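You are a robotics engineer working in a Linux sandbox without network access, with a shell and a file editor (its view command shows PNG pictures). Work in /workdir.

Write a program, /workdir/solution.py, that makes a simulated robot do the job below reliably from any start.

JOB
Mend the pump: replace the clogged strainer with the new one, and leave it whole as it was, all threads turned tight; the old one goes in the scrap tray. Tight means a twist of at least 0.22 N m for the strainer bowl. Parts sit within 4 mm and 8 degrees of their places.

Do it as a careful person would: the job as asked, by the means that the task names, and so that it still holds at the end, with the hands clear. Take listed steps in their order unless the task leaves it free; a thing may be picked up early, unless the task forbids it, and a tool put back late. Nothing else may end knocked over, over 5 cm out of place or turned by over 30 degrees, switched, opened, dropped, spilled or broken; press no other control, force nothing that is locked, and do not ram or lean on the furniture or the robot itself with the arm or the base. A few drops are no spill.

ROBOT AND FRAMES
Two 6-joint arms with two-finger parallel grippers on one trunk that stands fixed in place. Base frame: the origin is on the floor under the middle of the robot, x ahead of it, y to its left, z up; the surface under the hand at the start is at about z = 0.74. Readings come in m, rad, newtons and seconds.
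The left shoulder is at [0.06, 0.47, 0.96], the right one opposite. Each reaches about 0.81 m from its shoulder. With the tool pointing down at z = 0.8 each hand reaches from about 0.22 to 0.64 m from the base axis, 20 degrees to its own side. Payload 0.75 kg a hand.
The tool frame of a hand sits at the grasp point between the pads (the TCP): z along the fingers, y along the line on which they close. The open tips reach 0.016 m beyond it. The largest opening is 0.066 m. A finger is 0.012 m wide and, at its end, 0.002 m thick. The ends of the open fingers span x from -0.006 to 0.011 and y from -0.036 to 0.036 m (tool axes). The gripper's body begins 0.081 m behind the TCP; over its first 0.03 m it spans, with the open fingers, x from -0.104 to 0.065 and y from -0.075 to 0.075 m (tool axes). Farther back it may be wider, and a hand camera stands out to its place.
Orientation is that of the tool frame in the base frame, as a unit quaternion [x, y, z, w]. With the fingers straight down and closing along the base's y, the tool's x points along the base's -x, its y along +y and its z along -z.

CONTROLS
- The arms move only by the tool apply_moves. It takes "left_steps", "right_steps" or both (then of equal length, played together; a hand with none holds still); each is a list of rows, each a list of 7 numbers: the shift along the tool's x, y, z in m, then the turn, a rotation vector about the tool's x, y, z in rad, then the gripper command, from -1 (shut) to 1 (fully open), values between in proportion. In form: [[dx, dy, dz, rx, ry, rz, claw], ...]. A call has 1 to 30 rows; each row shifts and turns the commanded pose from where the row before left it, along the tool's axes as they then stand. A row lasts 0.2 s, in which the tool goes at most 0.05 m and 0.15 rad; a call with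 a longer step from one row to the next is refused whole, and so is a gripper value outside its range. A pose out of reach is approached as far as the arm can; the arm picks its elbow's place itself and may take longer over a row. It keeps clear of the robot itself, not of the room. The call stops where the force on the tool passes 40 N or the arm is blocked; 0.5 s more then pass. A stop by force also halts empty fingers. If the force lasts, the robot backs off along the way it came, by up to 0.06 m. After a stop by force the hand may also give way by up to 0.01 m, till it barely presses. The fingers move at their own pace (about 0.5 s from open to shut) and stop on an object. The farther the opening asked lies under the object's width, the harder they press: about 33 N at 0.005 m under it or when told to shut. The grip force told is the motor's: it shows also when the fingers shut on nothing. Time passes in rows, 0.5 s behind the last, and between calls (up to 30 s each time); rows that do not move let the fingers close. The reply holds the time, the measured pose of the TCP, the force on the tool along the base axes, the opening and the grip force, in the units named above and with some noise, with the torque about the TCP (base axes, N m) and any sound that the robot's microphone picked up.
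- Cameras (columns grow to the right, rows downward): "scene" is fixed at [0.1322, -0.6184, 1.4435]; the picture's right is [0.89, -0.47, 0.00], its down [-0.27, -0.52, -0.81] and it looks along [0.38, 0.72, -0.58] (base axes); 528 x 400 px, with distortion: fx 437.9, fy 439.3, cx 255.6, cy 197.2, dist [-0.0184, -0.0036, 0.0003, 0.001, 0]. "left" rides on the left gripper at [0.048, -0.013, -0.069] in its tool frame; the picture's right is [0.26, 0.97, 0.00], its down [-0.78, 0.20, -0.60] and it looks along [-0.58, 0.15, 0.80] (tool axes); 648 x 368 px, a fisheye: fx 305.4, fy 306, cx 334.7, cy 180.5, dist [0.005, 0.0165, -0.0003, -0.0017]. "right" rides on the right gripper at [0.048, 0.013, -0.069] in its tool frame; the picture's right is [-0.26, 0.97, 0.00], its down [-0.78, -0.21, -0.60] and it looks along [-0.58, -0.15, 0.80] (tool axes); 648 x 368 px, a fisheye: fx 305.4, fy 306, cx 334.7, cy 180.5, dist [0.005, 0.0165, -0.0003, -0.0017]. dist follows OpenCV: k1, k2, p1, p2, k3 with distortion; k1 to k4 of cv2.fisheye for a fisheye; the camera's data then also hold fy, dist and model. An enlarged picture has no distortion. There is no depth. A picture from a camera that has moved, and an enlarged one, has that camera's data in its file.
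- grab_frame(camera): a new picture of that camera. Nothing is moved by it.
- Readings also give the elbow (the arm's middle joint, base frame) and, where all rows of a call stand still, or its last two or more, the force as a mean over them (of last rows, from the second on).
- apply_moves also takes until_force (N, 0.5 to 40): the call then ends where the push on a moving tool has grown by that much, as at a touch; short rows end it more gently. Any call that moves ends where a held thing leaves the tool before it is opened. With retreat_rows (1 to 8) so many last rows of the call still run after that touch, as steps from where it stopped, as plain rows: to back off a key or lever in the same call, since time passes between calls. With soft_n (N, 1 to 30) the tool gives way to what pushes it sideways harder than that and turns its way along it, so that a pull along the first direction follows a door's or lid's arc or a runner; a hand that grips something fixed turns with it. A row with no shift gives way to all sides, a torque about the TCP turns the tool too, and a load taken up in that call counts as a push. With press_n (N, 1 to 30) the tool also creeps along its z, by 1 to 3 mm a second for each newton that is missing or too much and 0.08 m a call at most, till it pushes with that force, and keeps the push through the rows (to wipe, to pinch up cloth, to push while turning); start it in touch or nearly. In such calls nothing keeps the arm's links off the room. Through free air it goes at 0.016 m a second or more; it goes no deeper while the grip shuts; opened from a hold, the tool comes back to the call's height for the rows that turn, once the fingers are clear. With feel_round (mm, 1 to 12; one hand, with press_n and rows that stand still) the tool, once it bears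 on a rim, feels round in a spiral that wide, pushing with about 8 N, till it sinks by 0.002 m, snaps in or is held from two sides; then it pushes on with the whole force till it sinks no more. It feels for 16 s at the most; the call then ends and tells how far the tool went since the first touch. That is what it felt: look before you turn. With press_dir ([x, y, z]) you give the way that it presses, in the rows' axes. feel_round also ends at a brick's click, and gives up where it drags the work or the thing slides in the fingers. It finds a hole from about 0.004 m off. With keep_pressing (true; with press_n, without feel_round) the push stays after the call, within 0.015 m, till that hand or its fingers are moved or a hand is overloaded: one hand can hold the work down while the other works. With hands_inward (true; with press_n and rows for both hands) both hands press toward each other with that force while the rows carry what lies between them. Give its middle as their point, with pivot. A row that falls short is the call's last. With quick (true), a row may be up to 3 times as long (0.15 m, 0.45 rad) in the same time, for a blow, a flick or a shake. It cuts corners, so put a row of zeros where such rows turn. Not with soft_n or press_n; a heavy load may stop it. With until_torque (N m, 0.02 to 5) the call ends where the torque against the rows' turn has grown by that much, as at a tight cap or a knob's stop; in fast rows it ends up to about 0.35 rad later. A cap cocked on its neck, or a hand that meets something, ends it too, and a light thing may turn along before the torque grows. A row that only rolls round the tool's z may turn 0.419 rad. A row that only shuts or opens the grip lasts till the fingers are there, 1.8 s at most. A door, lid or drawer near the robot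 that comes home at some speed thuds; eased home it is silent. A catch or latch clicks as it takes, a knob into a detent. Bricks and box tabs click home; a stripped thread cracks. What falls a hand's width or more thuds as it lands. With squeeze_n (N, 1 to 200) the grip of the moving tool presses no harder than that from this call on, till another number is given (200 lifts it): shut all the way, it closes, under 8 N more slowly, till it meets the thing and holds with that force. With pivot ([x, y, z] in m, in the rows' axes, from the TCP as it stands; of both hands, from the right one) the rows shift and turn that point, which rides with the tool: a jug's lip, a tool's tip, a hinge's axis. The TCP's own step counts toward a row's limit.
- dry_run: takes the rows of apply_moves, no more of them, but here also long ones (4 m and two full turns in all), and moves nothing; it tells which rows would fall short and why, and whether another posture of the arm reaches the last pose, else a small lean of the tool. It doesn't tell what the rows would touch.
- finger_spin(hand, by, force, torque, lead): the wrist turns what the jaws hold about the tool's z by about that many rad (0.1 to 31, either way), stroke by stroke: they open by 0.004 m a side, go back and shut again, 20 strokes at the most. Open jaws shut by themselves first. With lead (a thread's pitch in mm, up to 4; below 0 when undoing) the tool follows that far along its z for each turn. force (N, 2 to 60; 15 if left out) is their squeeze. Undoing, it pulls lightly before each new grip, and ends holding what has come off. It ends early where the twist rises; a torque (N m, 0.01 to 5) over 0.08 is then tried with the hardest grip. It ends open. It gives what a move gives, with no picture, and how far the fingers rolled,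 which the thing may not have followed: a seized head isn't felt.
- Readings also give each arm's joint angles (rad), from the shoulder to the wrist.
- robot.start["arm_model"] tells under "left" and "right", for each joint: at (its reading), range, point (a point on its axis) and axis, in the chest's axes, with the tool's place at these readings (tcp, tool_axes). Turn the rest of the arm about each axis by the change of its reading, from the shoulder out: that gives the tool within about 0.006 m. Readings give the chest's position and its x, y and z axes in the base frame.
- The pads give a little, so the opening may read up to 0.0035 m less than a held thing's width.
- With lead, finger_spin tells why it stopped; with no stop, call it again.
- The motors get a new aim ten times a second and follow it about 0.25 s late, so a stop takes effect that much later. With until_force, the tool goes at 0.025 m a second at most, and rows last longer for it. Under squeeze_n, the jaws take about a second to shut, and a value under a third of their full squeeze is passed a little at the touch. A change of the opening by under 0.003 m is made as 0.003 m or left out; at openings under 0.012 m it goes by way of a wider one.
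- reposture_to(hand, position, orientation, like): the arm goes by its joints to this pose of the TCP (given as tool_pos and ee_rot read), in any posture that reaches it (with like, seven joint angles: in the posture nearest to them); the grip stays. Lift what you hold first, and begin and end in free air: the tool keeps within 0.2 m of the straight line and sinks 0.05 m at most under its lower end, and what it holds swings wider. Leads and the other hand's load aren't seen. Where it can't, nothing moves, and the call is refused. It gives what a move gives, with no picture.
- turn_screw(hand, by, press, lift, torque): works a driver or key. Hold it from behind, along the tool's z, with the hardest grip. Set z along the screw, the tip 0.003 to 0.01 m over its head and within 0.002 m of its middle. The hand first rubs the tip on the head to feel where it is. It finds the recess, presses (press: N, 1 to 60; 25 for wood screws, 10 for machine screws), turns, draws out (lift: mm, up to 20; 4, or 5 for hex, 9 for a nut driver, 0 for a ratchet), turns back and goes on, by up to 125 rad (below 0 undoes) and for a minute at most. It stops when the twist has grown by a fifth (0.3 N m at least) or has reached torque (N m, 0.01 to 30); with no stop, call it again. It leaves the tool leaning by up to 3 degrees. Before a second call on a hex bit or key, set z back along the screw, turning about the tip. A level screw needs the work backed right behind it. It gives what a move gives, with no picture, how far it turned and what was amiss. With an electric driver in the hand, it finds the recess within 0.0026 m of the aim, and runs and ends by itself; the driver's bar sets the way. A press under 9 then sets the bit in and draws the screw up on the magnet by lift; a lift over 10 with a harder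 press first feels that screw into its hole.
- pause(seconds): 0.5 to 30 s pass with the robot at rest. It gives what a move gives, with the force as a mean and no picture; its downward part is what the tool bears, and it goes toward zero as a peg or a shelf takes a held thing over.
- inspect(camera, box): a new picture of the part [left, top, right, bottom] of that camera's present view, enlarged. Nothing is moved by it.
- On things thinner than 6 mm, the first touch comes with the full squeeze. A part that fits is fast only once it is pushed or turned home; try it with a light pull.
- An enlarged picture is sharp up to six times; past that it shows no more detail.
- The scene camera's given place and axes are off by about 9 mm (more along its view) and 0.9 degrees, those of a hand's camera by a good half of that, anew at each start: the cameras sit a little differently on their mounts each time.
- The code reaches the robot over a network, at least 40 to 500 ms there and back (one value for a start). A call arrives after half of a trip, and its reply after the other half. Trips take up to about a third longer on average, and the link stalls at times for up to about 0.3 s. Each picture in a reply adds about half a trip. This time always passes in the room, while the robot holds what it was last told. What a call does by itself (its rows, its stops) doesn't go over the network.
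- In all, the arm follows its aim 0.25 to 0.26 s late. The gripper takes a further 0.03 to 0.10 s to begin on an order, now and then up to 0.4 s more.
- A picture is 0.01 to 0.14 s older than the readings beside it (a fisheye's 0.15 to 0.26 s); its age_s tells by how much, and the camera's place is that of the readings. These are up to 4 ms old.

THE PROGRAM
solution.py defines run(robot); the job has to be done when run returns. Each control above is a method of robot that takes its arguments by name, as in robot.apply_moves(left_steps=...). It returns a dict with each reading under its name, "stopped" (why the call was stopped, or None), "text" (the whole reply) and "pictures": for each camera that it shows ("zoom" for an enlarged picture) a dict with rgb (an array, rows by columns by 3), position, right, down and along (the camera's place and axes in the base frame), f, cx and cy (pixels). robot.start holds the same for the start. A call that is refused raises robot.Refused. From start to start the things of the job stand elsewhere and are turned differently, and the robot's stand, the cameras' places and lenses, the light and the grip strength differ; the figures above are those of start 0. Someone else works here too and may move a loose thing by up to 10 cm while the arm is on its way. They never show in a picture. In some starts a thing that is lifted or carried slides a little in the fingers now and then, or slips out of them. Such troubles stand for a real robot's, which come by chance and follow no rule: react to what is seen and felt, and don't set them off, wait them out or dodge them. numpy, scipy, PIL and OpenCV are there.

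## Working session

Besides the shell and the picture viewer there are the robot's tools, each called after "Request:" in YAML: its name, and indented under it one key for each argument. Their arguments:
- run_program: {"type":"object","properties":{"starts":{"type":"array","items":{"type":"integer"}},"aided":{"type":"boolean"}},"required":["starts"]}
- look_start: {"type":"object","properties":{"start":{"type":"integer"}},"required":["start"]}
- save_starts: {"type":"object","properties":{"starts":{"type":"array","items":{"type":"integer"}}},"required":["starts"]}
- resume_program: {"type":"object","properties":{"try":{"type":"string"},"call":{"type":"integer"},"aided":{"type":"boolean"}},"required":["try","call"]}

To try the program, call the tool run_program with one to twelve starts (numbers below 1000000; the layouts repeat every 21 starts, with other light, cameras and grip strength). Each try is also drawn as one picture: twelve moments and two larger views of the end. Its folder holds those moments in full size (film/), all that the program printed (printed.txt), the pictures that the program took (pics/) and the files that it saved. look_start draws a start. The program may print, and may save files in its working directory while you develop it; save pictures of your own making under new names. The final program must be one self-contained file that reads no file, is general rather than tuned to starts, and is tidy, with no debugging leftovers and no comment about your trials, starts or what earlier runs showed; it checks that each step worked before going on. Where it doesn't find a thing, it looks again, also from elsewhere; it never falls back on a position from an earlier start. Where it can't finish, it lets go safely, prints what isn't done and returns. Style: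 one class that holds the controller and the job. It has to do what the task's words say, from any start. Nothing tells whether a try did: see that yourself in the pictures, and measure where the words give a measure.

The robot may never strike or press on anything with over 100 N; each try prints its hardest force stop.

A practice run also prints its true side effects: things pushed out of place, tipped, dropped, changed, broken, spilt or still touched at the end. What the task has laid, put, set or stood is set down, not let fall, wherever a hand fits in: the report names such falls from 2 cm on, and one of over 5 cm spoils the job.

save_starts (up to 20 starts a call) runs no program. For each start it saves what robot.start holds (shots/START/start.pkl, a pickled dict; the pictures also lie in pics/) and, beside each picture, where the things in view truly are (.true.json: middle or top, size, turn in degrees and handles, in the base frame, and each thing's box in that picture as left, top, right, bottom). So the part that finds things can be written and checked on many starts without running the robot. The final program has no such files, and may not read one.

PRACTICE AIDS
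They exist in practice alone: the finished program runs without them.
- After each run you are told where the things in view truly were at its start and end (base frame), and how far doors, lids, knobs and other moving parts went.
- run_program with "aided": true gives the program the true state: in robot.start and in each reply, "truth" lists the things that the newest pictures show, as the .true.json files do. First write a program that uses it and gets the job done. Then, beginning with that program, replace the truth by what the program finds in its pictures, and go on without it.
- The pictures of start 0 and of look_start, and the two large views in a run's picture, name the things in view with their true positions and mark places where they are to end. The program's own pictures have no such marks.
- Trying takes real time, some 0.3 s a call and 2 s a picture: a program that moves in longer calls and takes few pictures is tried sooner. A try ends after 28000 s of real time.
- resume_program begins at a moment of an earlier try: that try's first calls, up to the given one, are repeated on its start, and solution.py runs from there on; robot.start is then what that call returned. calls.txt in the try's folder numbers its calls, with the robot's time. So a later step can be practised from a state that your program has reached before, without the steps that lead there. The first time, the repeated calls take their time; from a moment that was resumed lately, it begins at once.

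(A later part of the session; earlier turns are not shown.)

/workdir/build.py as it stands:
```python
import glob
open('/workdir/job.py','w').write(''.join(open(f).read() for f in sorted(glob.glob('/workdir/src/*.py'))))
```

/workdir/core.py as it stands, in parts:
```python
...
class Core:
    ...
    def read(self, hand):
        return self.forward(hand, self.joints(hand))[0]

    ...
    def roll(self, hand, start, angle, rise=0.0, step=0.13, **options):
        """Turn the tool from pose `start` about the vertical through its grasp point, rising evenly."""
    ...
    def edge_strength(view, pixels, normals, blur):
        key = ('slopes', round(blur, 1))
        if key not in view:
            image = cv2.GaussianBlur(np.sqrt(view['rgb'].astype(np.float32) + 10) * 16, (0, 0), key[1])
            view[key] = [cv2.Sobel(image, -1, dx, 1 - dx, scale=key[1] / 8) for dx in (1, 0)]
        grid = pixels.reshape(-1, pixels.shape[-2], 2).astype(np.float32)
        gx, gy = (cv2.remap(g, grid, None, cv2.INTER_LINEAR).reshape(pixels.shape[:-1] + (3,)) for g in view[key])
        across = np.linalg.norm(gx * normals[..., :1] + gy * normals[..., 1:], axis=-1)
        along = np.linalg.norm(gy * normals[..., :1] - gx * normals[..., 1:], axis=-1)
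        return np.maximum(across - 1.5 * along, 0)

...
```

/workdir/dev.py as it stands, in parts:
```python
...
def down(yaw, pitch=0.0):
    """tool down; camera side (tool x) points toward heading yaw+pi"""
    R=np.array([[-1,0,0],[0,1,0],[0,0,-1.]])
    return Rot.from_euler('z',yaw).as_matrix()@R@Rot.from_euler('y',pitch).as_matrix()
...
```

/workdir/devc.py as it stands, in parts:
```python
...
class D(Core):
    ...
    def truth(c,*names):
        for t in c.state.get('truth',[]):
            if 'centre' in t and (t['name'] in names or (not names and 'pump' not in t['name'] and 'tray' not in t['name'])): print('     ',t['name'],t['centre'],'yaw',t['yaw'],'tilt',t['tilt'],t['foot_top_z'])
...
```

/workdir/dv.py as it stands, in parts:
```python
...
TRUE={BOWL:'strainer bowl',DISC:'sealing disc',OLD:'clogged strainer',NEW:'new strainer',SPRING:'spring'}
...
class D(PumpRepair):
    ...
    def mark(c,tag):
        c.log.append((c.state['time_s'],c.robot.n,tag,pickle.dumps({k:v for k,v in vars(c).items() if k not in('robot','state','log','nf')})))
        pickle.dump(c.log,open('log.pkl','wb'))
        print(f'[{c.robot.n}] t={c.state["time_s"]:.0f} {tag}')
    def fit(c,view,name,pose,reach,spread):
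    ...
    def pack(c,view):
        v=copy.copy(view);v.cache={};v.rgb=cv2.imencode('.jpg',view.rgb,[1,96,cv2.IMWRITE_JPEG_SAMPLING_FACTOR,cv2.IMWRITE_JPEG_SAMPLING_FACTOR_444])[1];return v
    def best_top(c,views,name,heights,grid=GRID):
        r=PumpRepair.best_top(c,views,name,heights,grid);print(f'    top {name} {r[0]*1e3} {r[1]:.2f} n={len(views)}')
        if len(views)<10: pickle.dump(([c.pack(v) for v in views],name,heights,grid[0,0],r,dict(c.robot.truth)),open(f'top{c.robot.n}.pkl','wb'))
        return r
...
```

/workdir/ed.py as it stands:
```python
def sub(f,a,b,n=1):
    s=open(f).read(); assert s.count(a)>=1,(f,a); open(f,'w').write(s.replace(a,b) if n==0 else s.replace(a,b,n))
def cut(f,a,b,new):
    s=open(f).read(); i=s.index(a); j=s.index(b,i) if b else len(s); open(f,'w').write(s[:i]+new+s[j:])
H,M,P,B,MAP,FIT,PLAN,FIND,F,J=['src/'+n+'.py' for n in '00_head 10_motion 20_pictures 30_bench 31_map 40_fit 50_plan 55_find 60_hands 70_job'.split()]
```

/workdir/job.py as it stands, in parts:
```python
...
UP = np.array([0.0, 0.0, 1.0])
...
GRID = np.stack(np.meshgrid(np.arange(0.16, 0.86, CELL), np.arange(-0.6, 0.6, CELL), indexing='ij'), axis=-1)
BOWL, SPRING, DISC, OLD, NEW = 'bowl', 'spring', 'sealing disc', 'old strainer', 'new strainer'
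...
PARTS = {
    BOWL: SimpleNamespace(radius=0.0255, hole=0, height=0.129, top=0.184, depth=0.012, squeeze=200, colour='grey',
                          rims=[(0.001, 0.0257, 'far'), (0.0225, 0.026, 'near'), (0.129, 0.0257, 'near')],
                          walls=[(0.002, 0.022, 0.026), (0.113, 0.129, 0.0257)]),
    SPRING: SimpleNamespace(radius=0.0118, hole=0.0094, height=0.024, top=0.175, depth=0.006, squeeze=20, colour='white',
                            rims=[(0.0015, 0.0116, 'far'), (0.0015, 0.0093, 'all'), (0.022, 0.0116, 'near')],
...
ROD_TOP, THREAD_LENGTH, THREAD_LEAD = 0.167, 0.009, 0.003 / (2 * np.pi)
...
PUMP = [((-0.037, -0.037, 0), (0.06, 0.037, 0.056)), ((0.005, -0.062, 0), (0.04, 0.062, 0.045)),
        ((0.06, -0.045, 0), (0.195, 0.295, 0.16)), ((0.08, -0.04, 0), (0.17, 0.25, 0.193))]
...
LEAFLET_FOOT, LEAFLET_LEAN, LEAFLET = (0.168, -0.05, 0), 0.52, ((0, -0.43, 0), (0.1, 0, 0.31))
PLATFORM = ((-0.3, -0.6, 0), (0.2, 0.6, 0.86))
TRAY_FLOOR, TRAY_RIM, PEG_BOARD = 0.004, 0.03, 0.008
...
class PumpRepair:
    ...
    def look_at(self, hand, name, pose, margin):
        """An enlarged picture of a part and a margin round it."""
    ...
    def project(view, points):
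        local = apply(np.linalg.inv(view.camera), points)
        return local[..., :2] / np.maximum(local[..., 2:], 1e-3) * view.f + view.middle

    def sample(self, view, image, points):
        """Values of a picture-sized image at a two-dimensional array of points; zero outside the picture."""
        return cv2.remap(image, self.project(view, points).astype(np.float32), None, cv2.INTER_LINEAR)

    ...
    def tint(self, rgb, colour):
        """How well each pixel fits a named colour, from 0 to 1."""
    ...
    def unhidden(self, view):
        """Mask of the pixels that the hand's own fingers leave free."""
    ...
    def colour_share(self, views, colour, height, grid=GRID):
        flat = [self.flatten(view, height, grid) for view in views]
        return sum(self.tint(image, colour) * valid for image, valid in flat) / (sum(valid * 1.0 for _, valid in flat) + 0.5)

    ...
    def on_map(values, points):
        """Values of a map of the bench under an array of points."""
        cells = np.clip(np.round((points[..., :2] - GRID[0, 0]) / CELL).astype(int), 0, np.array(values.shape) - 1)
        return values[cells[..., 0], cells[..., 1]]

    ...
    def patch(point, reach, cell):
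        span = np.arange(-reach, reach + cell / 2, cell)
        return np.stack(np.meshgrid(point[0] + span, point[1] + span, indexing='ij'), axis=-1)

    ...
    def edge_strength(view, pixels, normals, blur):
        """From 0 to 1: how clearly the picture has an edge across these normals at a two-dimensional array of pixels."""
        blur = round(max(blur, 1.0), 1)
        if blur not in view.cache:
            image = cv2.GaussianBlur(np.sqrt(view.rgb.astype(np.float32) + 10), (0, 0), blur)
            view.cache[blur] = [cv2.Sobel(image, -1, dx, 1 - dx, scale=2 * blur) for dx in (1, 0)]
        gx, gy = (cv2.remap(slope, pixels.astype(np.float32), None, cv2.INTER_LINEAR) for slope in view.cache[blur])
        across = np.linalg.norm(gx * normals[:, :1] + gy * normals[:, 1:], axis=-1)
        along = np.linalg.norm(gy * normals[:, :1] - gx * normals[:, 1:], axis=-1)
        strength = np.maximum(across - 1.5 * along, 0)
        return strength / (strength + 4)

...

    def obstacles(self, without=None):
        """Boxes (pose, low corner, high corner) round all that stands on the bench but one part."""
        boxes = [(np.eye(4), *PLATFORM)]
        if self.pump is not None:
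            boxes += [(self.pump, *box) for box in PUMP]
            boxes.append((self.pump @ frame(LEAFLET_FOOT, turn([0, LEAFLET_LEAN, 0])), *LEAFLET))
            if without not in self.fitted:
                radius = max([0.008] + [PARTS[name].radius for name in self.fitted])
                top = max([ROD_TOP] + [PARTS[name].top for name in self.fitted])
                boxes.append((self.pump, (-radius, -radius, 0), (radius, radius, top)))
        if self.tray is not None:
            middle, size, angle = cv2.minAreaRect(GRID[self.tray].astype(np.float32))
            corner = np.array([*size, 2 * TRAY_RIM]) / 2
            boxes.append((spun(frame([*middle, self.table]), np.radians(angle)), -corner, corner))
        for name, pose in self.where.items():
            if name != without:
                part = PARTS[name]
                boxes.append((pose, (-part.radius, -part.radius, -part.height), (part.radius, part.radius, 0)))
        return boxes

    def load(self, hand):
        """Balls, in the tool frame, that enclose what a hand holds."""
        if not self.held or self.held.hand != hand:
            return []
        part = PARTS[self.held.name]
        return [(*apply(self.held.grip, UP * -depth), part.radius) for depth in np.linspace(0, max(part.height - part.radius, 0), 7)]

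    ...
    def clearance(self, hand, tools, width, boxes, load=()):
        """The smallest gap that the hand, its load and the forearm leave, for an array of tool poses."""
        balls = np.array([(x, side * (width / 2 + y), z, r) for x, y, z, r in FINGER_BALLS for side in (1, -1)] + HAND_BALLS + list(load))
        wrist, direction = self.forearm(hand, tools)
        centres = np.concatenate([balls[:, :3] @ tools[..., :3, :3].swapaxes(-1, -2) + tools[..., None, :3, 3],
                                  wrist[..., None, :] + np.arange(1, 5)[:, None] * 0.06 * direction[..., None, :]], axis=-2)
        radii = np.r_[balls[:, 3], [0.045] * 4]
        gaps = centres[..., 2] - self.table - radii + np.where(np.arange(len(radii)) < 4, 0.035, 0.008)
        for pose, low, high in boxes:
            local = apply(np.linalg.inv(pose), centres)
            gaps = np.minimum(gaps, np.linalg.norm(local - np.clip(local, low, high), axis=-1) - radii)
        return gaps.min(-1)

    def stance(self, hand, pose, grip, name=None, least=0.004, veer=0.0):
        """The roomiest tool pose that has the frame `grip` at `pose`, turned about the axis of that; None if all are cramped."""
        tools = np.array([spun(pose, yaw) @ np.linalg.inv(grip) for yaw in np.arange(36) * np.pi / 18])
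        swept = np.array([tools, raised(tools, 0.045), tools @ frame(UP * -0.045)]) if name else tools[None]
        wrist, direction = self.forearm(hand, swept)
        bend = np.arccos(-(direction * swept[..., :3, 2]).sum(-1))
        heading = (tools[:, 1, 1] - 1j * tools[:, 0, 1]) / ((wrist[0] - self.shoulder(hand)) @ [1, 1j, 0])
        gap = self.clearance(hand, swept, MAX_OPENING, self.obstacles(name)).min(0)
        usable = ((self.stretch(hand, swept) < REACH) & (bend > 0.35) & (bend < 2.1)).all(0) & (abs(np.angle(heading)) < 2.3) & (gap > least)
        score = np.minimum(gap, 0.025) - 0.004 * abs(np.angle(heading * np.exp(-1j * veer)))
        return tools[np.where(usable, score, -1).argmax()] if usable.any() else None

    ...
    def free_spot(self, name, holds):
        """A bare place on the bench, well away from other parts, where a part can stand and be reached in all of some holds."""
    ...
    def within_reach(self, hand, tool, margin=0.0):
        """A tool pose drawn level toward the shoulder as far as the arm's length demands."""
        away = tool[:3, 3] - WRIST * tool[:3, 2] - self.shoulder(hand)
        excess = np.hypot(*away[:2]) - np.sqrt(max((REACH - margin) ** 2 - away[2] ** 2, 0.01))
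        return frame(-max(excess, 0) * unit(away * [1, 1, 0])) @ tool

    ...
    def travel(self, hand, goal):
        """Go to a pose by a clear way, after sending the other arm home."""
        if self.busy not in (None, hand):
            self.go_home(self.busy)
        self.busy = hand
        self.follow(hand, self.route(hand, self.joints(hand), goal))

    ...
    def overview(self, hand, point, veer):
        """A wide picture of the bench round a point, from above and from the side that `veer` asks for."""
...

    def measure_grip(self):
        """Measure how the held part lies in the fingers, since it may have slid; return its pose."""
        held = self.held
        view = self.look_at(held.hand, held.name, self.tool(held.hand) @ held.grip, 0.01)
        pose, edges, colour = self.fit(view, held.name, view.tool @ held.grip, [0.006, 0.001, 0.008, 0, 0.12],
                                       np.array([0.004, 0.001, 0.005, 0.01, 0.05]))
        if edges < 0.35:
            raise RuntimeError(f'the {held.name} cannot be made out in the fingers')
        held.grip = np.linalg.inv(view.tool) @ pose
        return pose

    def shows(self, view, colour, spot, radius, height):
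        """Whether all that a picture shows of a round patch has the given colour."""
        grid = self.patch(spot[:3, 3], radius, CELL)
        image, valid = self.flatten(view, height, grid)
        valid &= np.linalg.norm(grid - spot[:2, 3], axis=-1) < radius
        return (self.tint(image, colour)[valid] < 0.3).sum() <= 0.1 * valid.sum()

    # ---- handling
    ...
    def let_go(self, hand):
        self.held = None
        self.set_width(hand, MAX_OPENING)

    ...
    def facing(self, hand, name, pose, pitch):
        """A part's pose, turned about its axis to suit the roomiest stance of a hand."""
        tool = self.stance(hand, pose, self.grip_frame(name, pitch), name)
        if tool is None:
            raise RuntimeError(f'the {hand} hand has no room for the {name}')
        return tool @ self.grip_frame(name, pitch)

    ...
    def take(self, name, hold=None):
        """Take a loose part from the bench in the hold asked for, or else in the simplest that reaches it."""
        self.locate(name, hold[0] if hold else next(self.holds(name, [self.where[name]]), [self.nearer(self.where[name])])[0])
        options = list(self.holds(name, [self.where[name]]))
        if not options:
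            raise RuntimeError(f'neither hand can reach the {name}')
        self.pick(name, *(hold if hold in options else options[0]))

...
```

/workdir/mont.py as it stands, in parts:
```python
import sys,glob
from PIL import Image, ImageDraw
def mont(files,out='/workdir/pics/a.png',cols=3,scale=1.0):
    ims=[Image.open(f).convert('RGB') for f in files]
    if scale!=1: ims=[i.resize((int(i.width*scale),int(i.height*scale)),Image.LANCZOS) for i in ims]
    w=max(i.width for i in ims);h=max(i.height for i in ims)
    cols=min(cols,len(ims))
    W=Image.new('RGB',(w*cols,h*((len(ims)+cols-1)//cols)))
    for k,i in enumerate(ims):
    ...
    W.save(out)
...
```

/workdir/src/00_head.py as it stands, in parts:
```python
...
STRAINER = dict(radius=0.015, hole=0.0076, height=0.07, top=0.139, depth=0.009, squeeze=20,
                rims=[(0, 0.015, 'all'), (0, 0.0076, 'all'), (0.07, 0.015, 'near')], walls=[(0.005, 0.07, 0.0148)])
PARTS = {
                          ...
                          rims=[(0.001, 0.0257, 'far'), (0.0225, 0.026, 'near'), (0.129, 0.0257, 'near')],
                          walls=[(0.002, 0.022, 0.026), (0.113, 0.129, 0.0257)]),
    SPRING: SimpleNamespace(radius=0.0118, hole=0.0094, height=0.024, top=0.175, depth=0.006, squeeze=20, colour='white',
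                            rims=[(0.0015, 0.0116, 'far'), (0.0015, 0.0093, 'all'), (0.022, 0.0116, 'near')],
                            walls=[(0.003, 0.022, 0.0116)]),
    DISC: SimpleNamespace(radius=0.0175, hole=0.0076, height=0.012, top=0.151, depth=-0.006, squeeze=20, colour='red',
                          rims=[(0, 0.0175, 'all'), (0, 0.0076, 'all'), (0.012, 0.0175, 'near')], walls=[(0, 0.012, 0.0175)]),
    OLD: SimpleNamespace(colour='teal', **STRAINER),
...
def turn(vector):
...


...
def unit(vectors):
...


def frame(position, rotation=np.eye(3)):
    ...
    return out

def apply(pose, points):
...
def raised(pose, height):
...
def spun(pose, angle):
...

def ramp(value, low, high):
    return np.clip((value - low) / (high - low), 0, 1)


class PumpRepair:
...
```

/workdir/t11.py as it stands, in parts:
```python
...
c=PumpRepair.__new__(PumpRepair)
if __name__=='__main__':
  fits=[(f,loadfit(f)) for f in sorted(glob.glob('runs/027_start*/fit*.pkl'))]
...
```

View /workdir/runs/028_start6/film.png

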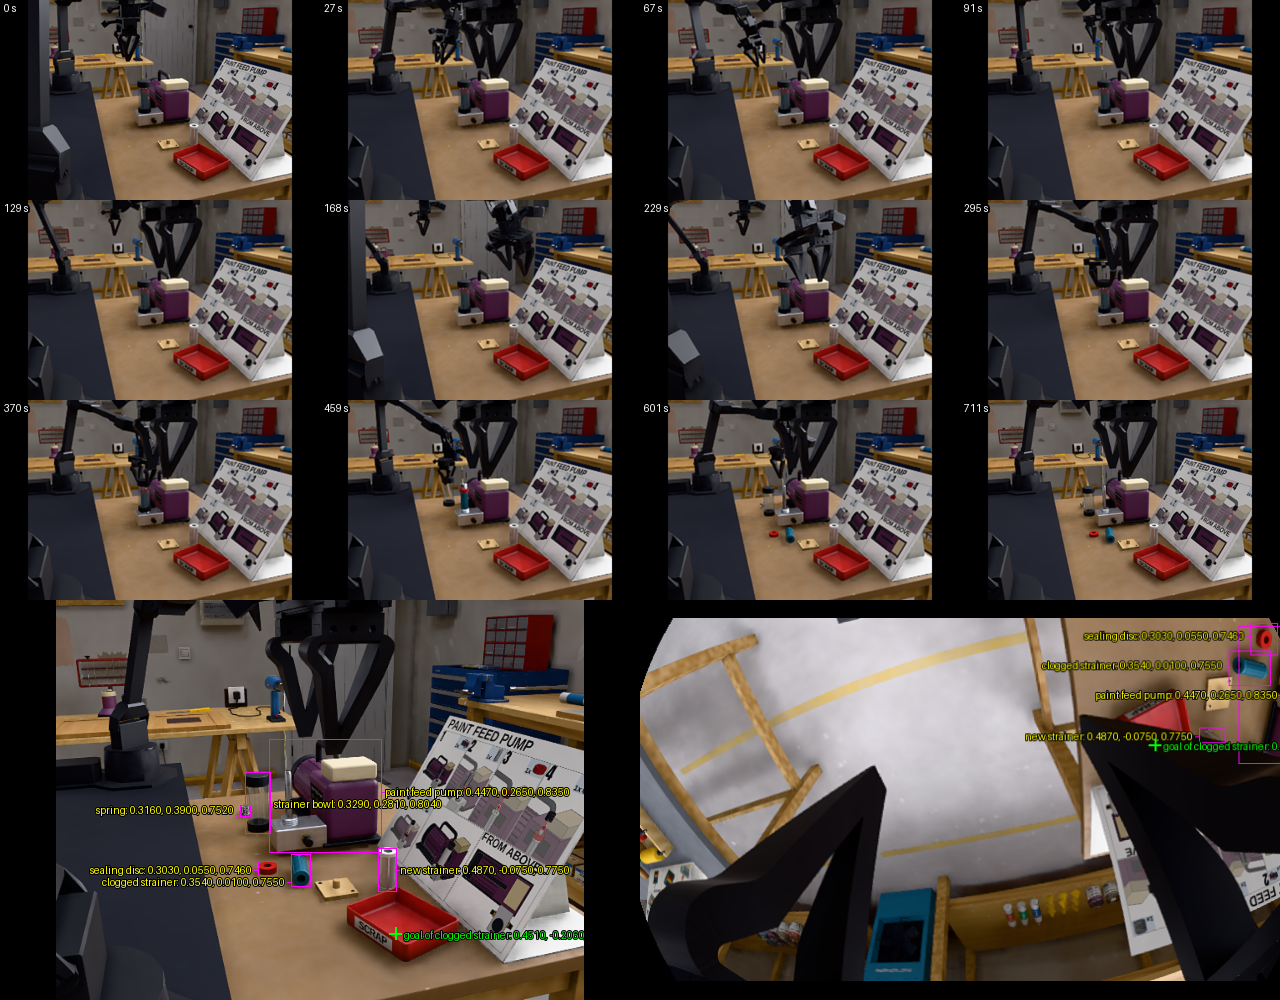

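```bash
cd /workdir && python3 - <<'E'
from ed import *
cut(FIND,'    def measure_grip(self','    def shows(self','''    def measure_grip(self):
        """Measure how the held part lies in the fingers, since it may have slid; return its pose."""
        held = self.held
        view = self.look_at(held.hand, held.name, self.tool(held.hand) @ held.grip, 0.014)
        guess = view.tool @ frame(held.grip[:3, 3] * [1, 0, 1], held.grip[:3, :3])
        fits = []
        for slide, tilt in [(0, 0), (0.013, 0), (0.007, 0.2), (0.007, -0.2)]:
            start = raised(guess, -slide) @ frame(np.zeros(3), turn([0, tilt, 0]))
            fits.append(self.fit(view, held.name, start, [0.005, 0.003, 0.008, 0, 0.09], np.array([0.004, 0.002, 0.005, 0.01, 0.05])))
            if fits[-1][1] > 0.8:
                break
        pose, edges, _ = max(fits, key=lambda fit: fit[1] + 0.1 * (fit is fits[0]))
        if edges < 0.35:
            raise RuntimeError(f'the {held.name} cannot be made out in the fingers')
        held.grip = np.linalg.inv(view.tool) @ pose
        return pose

''')
E
python3 build.py; python3 - <<'E'
import pickle,glob
f=sorted(glob.glob('/workdir/runs/028_start6/top*.pkl'))[-1]
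t=pickle.load(open(f,'rb'))[-1]
print(t['clogged strainer']);print(t['sealing disc'])
E
for s in 5 8 11 12; do grep "refit new strainer\|scrap old" runs/028_start$s/log.txt | head -2; done
cat > solution.py <<'E'
import sys,io,contextlib
sys.path.insert(0,'/workdir')
from dv import *
def run(robot):
    c=D(robot,open('/workdir/which').read().strip());rng=np.random.default_rng(int(c.state['time_s']));out=[]
    for name in (NEW,SPRING,DISC,BOWL):
      try:
        c.take(name);h=c.held.hand;p=PARTS[name]
        spot=c.free_spot(name,[(h,0.0)])
        tool=c.facing(h,name,spot,0.0)@frame([0,0,0.09],turn(UP*rng.uniform(-1,1))@turn([0,-0.6 if name!=DISC else -0.9,0]))@np.linalg.inv(c.held.grip)
        c.travel(h,c.within_reach(h,tool));c.let_go(h);c.robot.pause(seconds=3)
        last=np.r_[c.tool(h)[:2,3],c.table+0.03];c.where[name]=frame(last)
        views=[c.overview(h,last,v) for v in (0,0.8,-0.8)]
        t=c.robot.truth[TRUE[name]];print(name,last,t['centre'],t['tilt'],t['yaw'])
        pickle.dump(([c.pack(v) for v in views],name,last,dict(c.robot.truth),{k:v for k,v in vars(c).items() if k not in('robot','state','log')}),open(f'drop_{name[:3]}.pkl','wb'))
        c.where[name]=frame(np.r_[t['centre'][:2],0.79]);c.mark('dropped '+name)
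      except Exception as e: print(name,'failed',e)
E
echo 028_start5 > which
```

```text
{'name': 'clogged strainer', 'centre': [0.354, 0.01, 0.755], 'size': [0.03, 0.03, 0.07], 'yaw': -11.0, 'tilt': 90, 'foot_top_z': [0.739, 0.771]}
{'name': 'sealing disc', 'centre': [0.303, 0.055, 0.746], 'size': [0.035, 0.035, 0.012], 'yaw': -124.0, 'tilt': 0, 'foot_top_z': [0.74, 0.752]}
[199] t=554 scrap old strainer
[245] t=671 refit new strainer
[204] t=533 scrap old strainer
[255] t=653 refit new strainer
[193] t=519 scrap old strainer
[217] t=579 refit new strainer
[197] t=524 scrap old strainer
[247] t=649 refit new strainer
```

Request:
resume_program:
  try: "028_start5"
  call: 245
  aided: true

```text
start 5: the program ran to its end; ended at 973 s after 107 calls; force stops 0; side effects: none; picture: runs/029_start5/film.png
truly, at the start (base frame, m): new strainer middle [0.422, 0.062, 0.775], turned -151.0 degrees; sealing disc middle [0.42, 0.2, 0.885], turned -90.0 degrees; strainer bowl middle [0.42, 0.2, 0.86], turned -90.0 degrees; clogged strainer middle [0.42, 0.2, 0.844], turned -90.0 degrees; scrap top [0.397, -0.146, 0.744], turned -100.0 degrees; scrap tray middle [0.397, -0.146, 0.755], turned -100.0 degrees; paint feed pump middle [0.497, 0.315, 0.835], turned -90.0 degrees
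truly, at the end (base frame, m): new strainer middle [0.361, 0.11, 0.755], turned -153.0 degrees; sealing disc middle [0.357, 0.23, 0.746], turned -131.0 degrees; spring middle [0.362, 0.483, 0.752], turned 15.0 degrees; strainer bowl middle [0.37, 0.34, 0.766], turned 98.0 degrees; clogged strainer middle [0.396, -0.152, 0.779], turned -132.0 degrees; scrap top [0.397, -0.146, 0.744], turned -100.0 degrees; paint feed pump middle [0.497, 0.315, 0.835], turned -90.0 degrees
resume 670.8 671.0 locate new strainer left
[245] t=671 locate new strainer left
    top new strainer [415.  61. 810.] 0.91 n=1
[251] t=698 pick new strainer left 0.0
    fit#0 new strainer q=1.00 c=0.97 d=[-1.5 -0.   2.3] [-0. -0.] true[-8.   0.1  2.3] tilt 0
  !! call 261 t=725.0 apply_moves heard: thud
new strainer [0.37 0.08 0.77] [0.361, 0.11, 0.755] 90 -153.0
[271] t=749 dropped new strainer
[271] t=749 locate spring left
    top spring [367.48 438.38 764.  ] 0.82 n=1
[275] t=763 pick spring left 0.0
    fit#1 spring q=0.87 c=0.41 d=[0.7 1.1 0.1] [-0. -0.] true[-6.9  1.6  0.1] tilt 0
  !! call 289 t=799.8 apply_moves heard: thud
spring [0.37 0.44 0.77] [0.362, 0.483, 0.752] 90 15.0
[300] t=830 dropped spring
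[300] t=830 locate sealing disc left
    top sealing disc [287.9  231.26 752.  ] 0.85 n=1
[303] t=839 pick sealing disc left 0.0
    fit#2 sealing disc q=1.00 c=0.97 d=[-0.1  0.   1.5] [-0.  0.] true[-7.1  1.3  1.5] tilt 0
sealing disc [0.28 0.23 0.77] [0.357, 0.23, 0.746] 180 -131.0
[327] t=908 dropped sealing disc
[327] t=908 locate bowl left
    top bowl [384.17 329.3  869.  ] 0.74 n=1
[330] t=916 pick bowl left 0.0
    fit#3 bowl q=0.94 c=0.97 d=[-0.8 -1.   1.2] [0. 0.] true[-7.1  1.   1.2] tilt 0
  !! call 341 t=945.2 apply_moves heard: thud
bowl [0.39 0.34 0.77] [0.37, 0.34, 0.766] 90 98.0
[352] t=973 dropped bowl
```

```bash
cd /workdir && python3 - <<'E'
import pickle,glob,cv2,numpy as np
rows=[]
for f in sorted(glob.glob('runs/029_start5/drop_*.pkl')):
    vs=pickle.load(open(f,'rb'))[0];ims=[cv2.imdecode(v.rgb,1) for v in vs];print(ims[0].shape,vs[0].f)
    rows.append(np.hstack([cv2.resize(i,None,fx=0.62,fy=0.62,interpolation=cv2.INTER_AREA) for i in ims]))
cv2.imwrite('pics/a.png',np.vstack([rows[0],rows[1],rows[3]]))
E
echo 028_start11 > which
```

```text
(648, 648, 3) 307.3
(648, 648, 3) 307.3
(648, 648, 3) 307.3
(648, 648, 3) 307.3
```

View /workdir/pics/a.png

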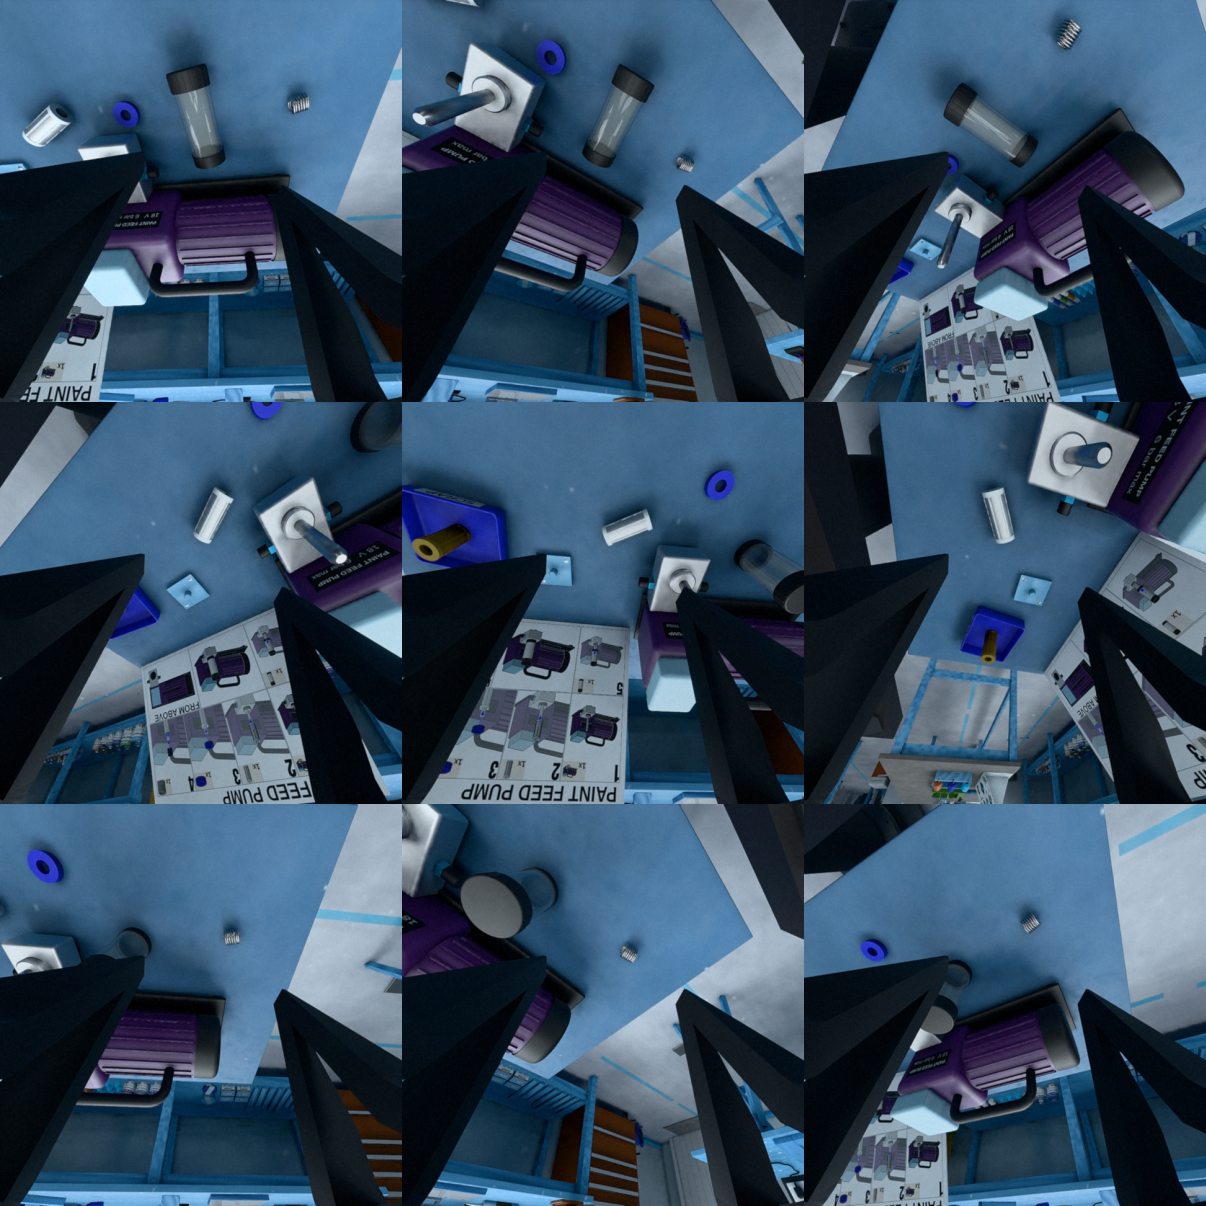

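Request:
resume_program:
  try: "028_start11"
  call: 217
  aided: true

```text
start 11: the program ran to its end; ended at 806 s after 80 calls; force stops 0; side effects: fp seal is still touched; picture: runs/030_start11/film.png
truly, at the start (base frame, m): new strainer middle [0.432, -0.154, 0.775], turned 164.0 degrees; sealing disc middle [0.37, -0.05, 0.885], turned -90.0 degrees; strainer bowl middle [0.37, -0.05, 0.86], turned -90.0 degrees; clogged strainer middle [0.37, -0.05, 0.844], turned -90.0 degrees; scrap top [0.327, -0.365, 0.744], turned -111.0 degrees; paint feed pump middle [0.447, 0.065, 0.835], turned -90.0 degrees; pump leaflet middle [0.628, -0.325, 0.873], turned -92.0 degrees; scrap tray middle [0.327, -0.365, 0.755], turned -111.0 degrees
truly, at the end (base frame, m): new strainer middle [0.279, -0.085, 0.755], turned -128.0 degrees; sealing disc middle [0.258, -0.179, 1.079], turned -135.0 degrees; spring middle [0.247, 0.008, 0.752], turned 91.0 degrees; strainer bowl middle [0.313, -0.17, 0.804], turned -37.0 degrees; clogged strainer middle [0.331, -0.369, 0.779], turned -118.0 degrees; scrap top [0.327, -0.365, 0.744], turned -111.0 degrees; scrap tray middle [0.327, -0.365, 0.755], turned -111.0 degrees; paint feed pump middle [0.447, 0.065, 0.835], turned -90.0 degrees
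resume 579.3 579.5 locate new strainer right
[217] t=580 locate new strainer right
    top new strainer [ 422. -155.  818.] 0.90 n=1
[221] t=590 pick new strainer right 0.3
    fit#0 new strainer q=0.95 c=0.97 d=[-0.3 -1.7 -7.6] [-0.  0.] true[-8.5 -0.2  0.4] tilt 0
new strainer [ 0.25 -0.07  0.77] [0.279, -0.085, 0.755] 90 -128.0
[243] t=650 dropped new strainer
[243] t=650 locate spring right
    top spring [321.35  53.11 764.  ] 0.80 n=1
[247] t=661 pick spring right 0.0
    fit#1 spring q=0.81 c=0.51 d=[ 1.5  0.3 -2.6] [-0. -0.] true[-9.8  0.1 -2.6] tilt 0
  !! call 256 t=685.7 apply_moves heard: thud
spring [0.28 0.01 0.77] [0.247, 0.008, 0.752] 90 91.0
[267] t=717 dropped spring
[267] t=717 locate sealing disc right
    top sealing disc [ 419.05 -472.52  752.  ] 0.85 n=1
[272] t=734 pick sealing disc right 0.0
    fit#2 sealing disc q=0.99 c=0.97 d=[ 0.1 -0.  -0.4] [-0.  0.] true[-7.9  1.5 -0.4] tilt 0
      move err [ 3.32  0.23 -0.85] F=[1.2, 0.6, -0.3]
      move err [ 5.22  0.06 -1.1 ] F=[4.5, 1.3, -1.5]
      move err [ 5.55  0.29 -1.33] F=[4.2, 0.4, -0.5]
      move err [ 5.6   0.36 -1.75] F=[9.2, -0.7, 0.1]
      move err [ 5.79  0.44 -2.03] F=[9.9, -0.3, -4.3]
      move err [ 3.49 -0.25 -2.71] F=[3.2, 0.2, -3.3]
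  !! call 285 t=775.0 apply_moves stopped in row 28 (right hand): the arm was blocked (hand on something outside); the commanded pose is now the measured one
sealing disc failed the right hand was stopped: stopped in row 28 (right hand): the arm was blocked (hand on something outside); the commanded pose is now the measured one
[286] t=776 locate bowl right
    top bowl [ 166.82 -114.1   869.  ] 0.21 n=1
    top bowl [ 168.82 -258.1   869.  ] 0.25 n=2
    top bowl [ 166.82 -114.1   869.  ] 0.19 n=3
bowl failed the bowl is not to be seen
```

```bash
cd /workdir && ls runs/030_start11/film; python3 mont.py 2 1.1 $(ls runs/030_start11/film/*.png | tail -4); sed -n 275,287p runs/030_start11/calls.txt
```

```text
00_0s.png
01_28s.png
02_72s.png
03_98s.png
04_137s.png
05_179s.png
06_260s.png
07_326s.png
08_413s.png
09_512s.png
10_704s.png
11_806s.png
275 741.3 s inspect
276 744.3 s apply_moves
277 745.8 s apply_moves
278 747.3 s apply_moves
279 749.0 s apply_moves
280 750.6 s apply_moves
281 752.6 s apply_moves
282 755.2 s apply_moves
283 762.0 s apply_moves
284 768.8 s apply_moves
285 775.0 s apply_moves
286 776.0 s reposture_to
287 782.8 s apply_moves
```

View /workdir/pics/a.png

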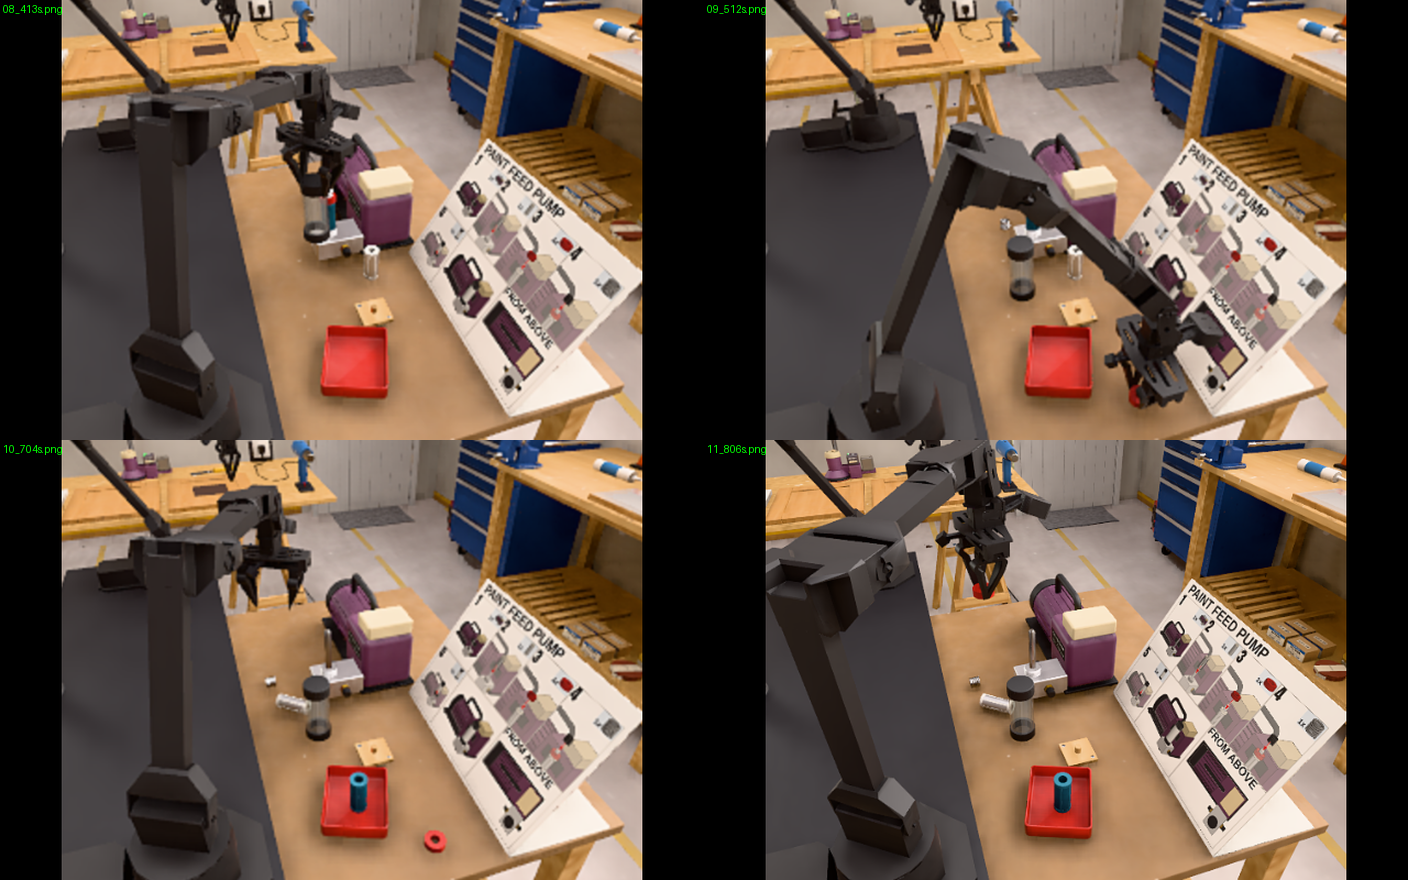

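```bash
cd /workdir && python3 - <<'E'
from ed import *
sub(FIT,"gx * normals[:, :1] + gy * normals[:, 1:]","gx * normals[..., :1] + gy * normals[..., 1:]")
sub(FIT,"gy * normals[:, :1] - gx * normals[:, 1:]","gy * normals[..., :1] - gx * normals[..., 1:]")
sub(H,'''def ramp(''','''def lying(name, middle, heading):
    """The pose of a part that lies round a middle, its top end toward `heading` and its x axis down."""
    return frame(middle, turn(UP * heading) @ turn([0, np.pi / 2, 0])) @ frame(UP * PARTS[name].height / 2)


def middle_of(name, pose):
    return apply(pose, UP * -PARTS[name].height / 2)


def stands(pose):
    return pose[2, 2] > 0.7


def ramp(''')
open('src/41_lying.py','w').write('''    def flank_score(self, view, name, poses, blur):
        """How well a picture shows a part from its side, for each of an array of poses, and the share of it in sight."""
        part = PARTS[name]
        walls = [(depth, radius) for first, last, radius in part.walls for depth in np.linspace(first, last, 8)[1:-1]]
        marks = [(angle, *wall, 1) for wall in walls for angle in (-1.5, 1.5)]
        marks += [(angle, depth, radius, 0) for depth, radius in part.bands for angle in np.linspace(-1.0, 1.0, 5)]
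        count = len(marks)
        angle, depth, radius, straight = np.transpose(marks + [(angle, *wall, 1) for wall in walls for angle in (-0.5, 0.5)])
        eye = np.einsum('nji,nj->ni', poses[:, :3, :3], view.camera[:3, 3] - poses[:, :3, 3])
        ring = radius * np.exp(1j * (np.arctan2(eye[:, 1], eye[:, 0])[:, None] + angle))
        points, ahead = (np.dstack([circle.real, circle.imag, 0 * circle.real + height, 0 * circle.real + 1]) @ poses[:, :3].transpose(0, 2, 1)
                         for circle, height in [(ring, -depth), (ring * (1 + 0.01j * (1 - straight)), 1e-4 * straight - depth)])
        pixels = self.project(view, points[:, :count])
        normals = unit(self.project(view, ahead[:, :count]) - pixels)[..., ::-1] * [-1, 1]
        edges = self.edge_strength(view, pixels, normals, blur)
        colour = self.sample(view, self.tint(view.rgb, part.colour), points[:, count:]).mean(1)
        score = np.sqrt(edges[:, straight[:count] == 1].mean(1) * edges[:, straight[:count] == 0].mean(1) * np.minimum(colour + 0.1, 0.6) / 0.6)
        return score, self.sample(view, self.unhidden(view), points).mean(1)

    def best_lying(self, views, name, point, reach):
        """The likeliest pose of a part that lies on the bench or in the tray round a point, and its score."""
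        def judge(cells, headings, blur):
            middles = np.c_[cells, self.table + PARTS[name].radius + TRAY_FLOOR * self.on_map(self.tray, cells)]
            best = []
            for heading in headings:
                poses = np.tile(lying(name, np.zeros(3), heading), (len(cells), 1, 1))
                poses[:, :3, 3] += middles
                scores, shown = np.swapaxes([self.flank_score(view, name, poses, blur) for view in views], 0, 1)
                scores = (scores * (shown > 0.9)).sum(0) / np.maximum((shown > 0.9).sum(0), 2)
                best += [(scores[i], cells[i], heading, poses[i]) for i in np.argsort(-scores)[:2]]
            return sorted(best, key=lambda entry: -entry[0])

        cells = self.patch(point, reach, 0.003).reshape(-1, 2)
        low = np.c_[cells, np.full(len(cells), self.table + 0.04)]
        cells = cells[self.distance(low, self.fixtures()) > 0.005]
        cells = cells[self.colour_share(views, 'bench', PARTS[name].radius, cells[None])[0] < 0.9 + 0.2 * (name == BOWL)]
        rough = judge(cells, np.arange(0, np.pi * (2 if name == BOWL else 1), 0.13), 2.0)[:8]
        score, _, _, pose = max((judge(self.patch(cell, 0.005, 0.001).reshape(-1, 2), heading + np.arange(-0.12, 0.13, 0.03), 1.0)[0]
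                                 for _, cell, heading, _ in rough), key=lambda entry: entry[0])
        return pose, score

''')
sub(H,"walls=[(0.005, 0.07, 0.0148)])","walls=[(0.005, 0.07, 0.0148)],\n                bands=[(0, 0.015), (0.07, 0.015)])")
sub(H,"walls=[(0.002, 0.022, 0.026), (0.113, 0.129, 0.0257)])","walls=[(0.002, 0.022, 0.026), (0.113, 0.129, 0.0257)],\n                          bands=[(0, 0.025), (0.0225, 0.026), (0.113, 0.0257), (0.129, 0.0257)])")
sub(H,"walls=[(0.003, 0.022, 0.0116)])","walls=[(0.003, 0.022, 0.0116)], bands=[(0.001, 0.0114), (0.023, 0.0114)])")
sub(H,"walls=[(0, 0.012, 0.0175)])","walls=[(0, 0.012, 0.0175)],\n                          bands=[(0, 0.0175), (0.012, 0.0175)])")
cut(PLAN,'    def obstacles(self','    def load(self','''    def fixtures(self):
        """Boxes (pose, low corner, high corner) round the robot's platform, the pump and its leaflet."""
        boxes = [(np.eye(4), *PLATFORM)]
        if self.pump is not None:
            boxes += [(self.pump, *box) for box in PUMP]
            boxes.append((self.pump @ frame(LEAFLET_FOOT, turn([0, LEAFLET_LEAN, 0])), *LEAFLET))
        return boxes

    def obstacles(self, without=None):
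        """Boxes round all that stands on the bench but one part."""
        boxes = self.fixtures()
        if self.pump is not None and without not in self.fitted:
            radius = max([0.008] + [PARTS[name].radius for name in self.fitted])
            top = max([ROD_TOP] + [PARTS[name].top for name in self.fitted])
            boxes.append((self.pump, (-radius, -radius, 0), (radius, radius, top)))
        if self.tray is not None:
            middle, size, angle = cv2.minAreaRect(GRID[self.tray].astype(np.float32))
            for quarter in range(4):
                x, y = np.roll(size, quarter) / 2
                boxes.append((spun(frame([*middle, self.table]), np.radians(angle + 90 * quarter)), (x - 0.003, -y, 0), (x, y, TRAY_RIM)))
        for name, pose in self.where.items():
            if name != without:
                part = PARTS[name]
                boxes.append((pose, (-part.radius, -part.radius, -part.height), (part.radius, part.radius, 0)))
        return boxes

    @staticmethod
    def distance(points, boxes):
        """How far each of an array of points is from the nearest box."""
        nearest = np.inf
        for pose, low, high in boxes:
            local = apply(np.linalg.inv(pose), points)
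            nearest = np.minimum(nearest, np.linalg.norm(local - np.clip(local, low, high), axis=-1))
        return nearest

''')
cut(PLAN,"        gaps = centres[..., 2] - self.table - radii","    def stance(self",'''        floor = centres[..., 2] - self.table + np.where(np.arange(len(radii)) < 4, 0.035, 0.008)
        return (np.minimum(floor, self.distance(centres, boxes)) - radii).min(-1)

''')
E
python3 build.py; cat > t15.py <<'E'
from dv import *
import glob,time
def loaddrop(f):
    vs,name,last,truth,st=pickle.load(open(f,'rb'))
    for v in vs: v.rgb=cv2.imdecode(v.rgb,1)
    c=PumpRepair.__new__(PumpRepair);vars(c).update(st);return c,vs,name,last,truth
def cases():
    for f in sorted(glob.glob('runs/*/drop_*.pkl')): yield (f,*loaddrop(f))
    log=pickle.load(open('runs/028_start6/log.pkl','rb'));c=PumpRepair.__new__(PumpRepair);vars(c).update(pickle.loads(log[-1][3]))
    vs,name,_,g0,_,truth=pickle.load(open(sorted(glob.glob('runs/028_start6/top*.pkl'))[-1],'rb'))
    for v in vs: v.rgb=cv2.imdecode(v.rgb,1)
    yield 'nat6',c,vs,name,np.r_[g0+0.14,0],truth
if __name__=='__main__':
  for f,c,vs,name,last,truth in cases():
    t=truth[TRUE[name]];print(f,t['centre'],t['tilt'])
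    for nm in (name,NEW if name!=NEW else SPRING,BOWL if name!=BOWL else DISC):
        t0=time.time();p,s=c.best_lying(vs,nm,last,0.15);t1=time.time()
        top,s2=c.best_top(vs,nm,[PARTS[nm].height],c.patch(last,0.14,0.001))
        print(f'   {nm:13} lying {s:.2f}',(middle_of(nm,p)-truth[TRUE[nm]]['centre'])*1e3,f'{np.degrees(np.arctan2(p[1,2],p[0,2])):.0f} ({t1-t0:.0f}s) stand {s2:.2f}',(top-truth[TRUE[nm]]['centre'])[:2]*1e3,truth[TRUE[nm]]['tilt'])
E
python3 t15.py
```

```text
runs/029_start5/drop_bow.pkl [0.37, 0.34, 0.766] 90
   bowl          lying 0.71 [-7.37  0.43 -0.5 ] -172 (21s) stand 0.41 [ 40.63 -73.57] 90
   new strainer  lying 0.39 [ -1.37 223.43   0.  ] 7 (7s) stand 0.43 [50.63 94.43] 90
   sealing disc  lying 0.37 [-8.37  3.43 11.5 ] 119 (7s) stand 0.82 [-7.37  1.43] 180
runs/029_start5/drop_new.pkl [0.361, 0.11, 0.755] 90
   new strainer  lying 0.79 [-6.44  0.25  0.  ] 117 (8s) stand 0.45 [50.56 89.25] 90Traceback (most recent call last):
  File "/workdir/t15.py", line 19, in <module>
    print(f'   {nm:13} lying {s:.2f}',(middle_of(nm,p)-truth[TRUE[nm]]['centre'])*1e3,f'{np.degrees(np.arctan2(p[1,2],p[0,2])):.0f} ({t1-t0:.0f}s) stand {s2:.2f}',(top-truth[TRUE[nm]]['centre'])[:2]*1e3,truth[TRUE[nm]]['tilt'])
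                                                       ~~~~~^^^^^^^^^^
KeyError: 'spring'
```

```bash
cd /workdir && sed -i 's/^        t0=time.time();p,s=c.best_lying/        if TRUE[nm] not in truth: continue\n&/' t15.py && python3 t15.py 2>&1 | tail -n +5
```

```text
runs/029_start5/drop_new.pkl [0.361, 0.11, 0.755] 90
   new strainer  lying 0.79 [-6.44  0.25  0.  ] 117 (7s) stand 0.45 [50.56 89.25] 90
   bowl          lying 0.33 [   8.56 -186.75  -38.5 ] -155 (23s) stand 0.36 [-153.44 -207.75] 0
runs/029_start5/drop_sea.pkl [0.357, 0.23, 0.746] 180
   sealing disc  lying 0.45 [-8.08  1.5  11.5 ] 152 (5s) stand 0.81 [-7.08  0.5 ] 180
   new strainer  lying 0.77 [-7.08 -1.5   0.  ] 117 (5s) stand 0.46 [50.92 91.5 ] 90
   bowl          lying 0.28 [ -16.08 -175.5   -38.5 ] 67 (18s) stand 0.73 [-7.08  0.5 ] 0
runs/029_start5/drop_spr.pkl [0.362, 0.483, 0.752] 90
   spring        lying 0.49 [-10.13   0.23  -0.2 ] 106 (7s) stand 0.24 [-8.13  1.23] 90
   new strainer  lying 0.19 [107.87 193.23   0.  ] 95 (7s) stand 0.19 [117.87 461.23] 90
   bowl          lying 0.24 [ 88.87  94.23 -38.5 ] -97 (20s) stand 0.73 [-6.13  2.23] 0
runs/030_start11/drop_new.pkl [0.279, -0.085, 0.755] 90
   new strainer  lying 0.79 [-6.92 -0.66  0.  ] 142 (4s) stand 0.48 [83.08 34.34] 90
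   spring        lying 0.55 [ -34.92 -151.66   -0.2 ] 144 (4s) stand 0.65 [-8.92 -1.66] 0
   bowl          lying 0.34 [ -1.92 115.34 -38.5 ] -131 (15s) stand 0.74 [-8.92  0.34] 0
runs/030_start11/drop_spr.pkl [0.247, 0.008, 0.752] 90
   spring        lying 0.52 [  6.85 -75.72  -0.2 ] 147 (5s) stand 0.44 [  44.85 -109.72] 90
   new strainer  lying 0.81 [-8.15  0.28  0.  ] 142 (5s) stand 0.42 [80.85 35.28] 90
   bowl          lying 0.38 [ 55.85 203.28 -38.5 ] 88 (19s) stand 0.39 [ 56.85 109.28] 0
nat6 [0.354, 0.01, 0.755] 90
   old strainer  lying 0.74 [1.2  0.31 0.  ] 78 (7s) stand 0.27 [-8.8  -1.69] 90
   new strainer  lying 0.32 [-66.8  184.31 -20.  ] 25 (7s) stand 0.48 [-114.8   225.31] 0
   bowl          lying 0.36 [101.2  -53.69 -38.5 ] -94 (24s) stand 0.38 [ 176.2  -122.69] 0
```

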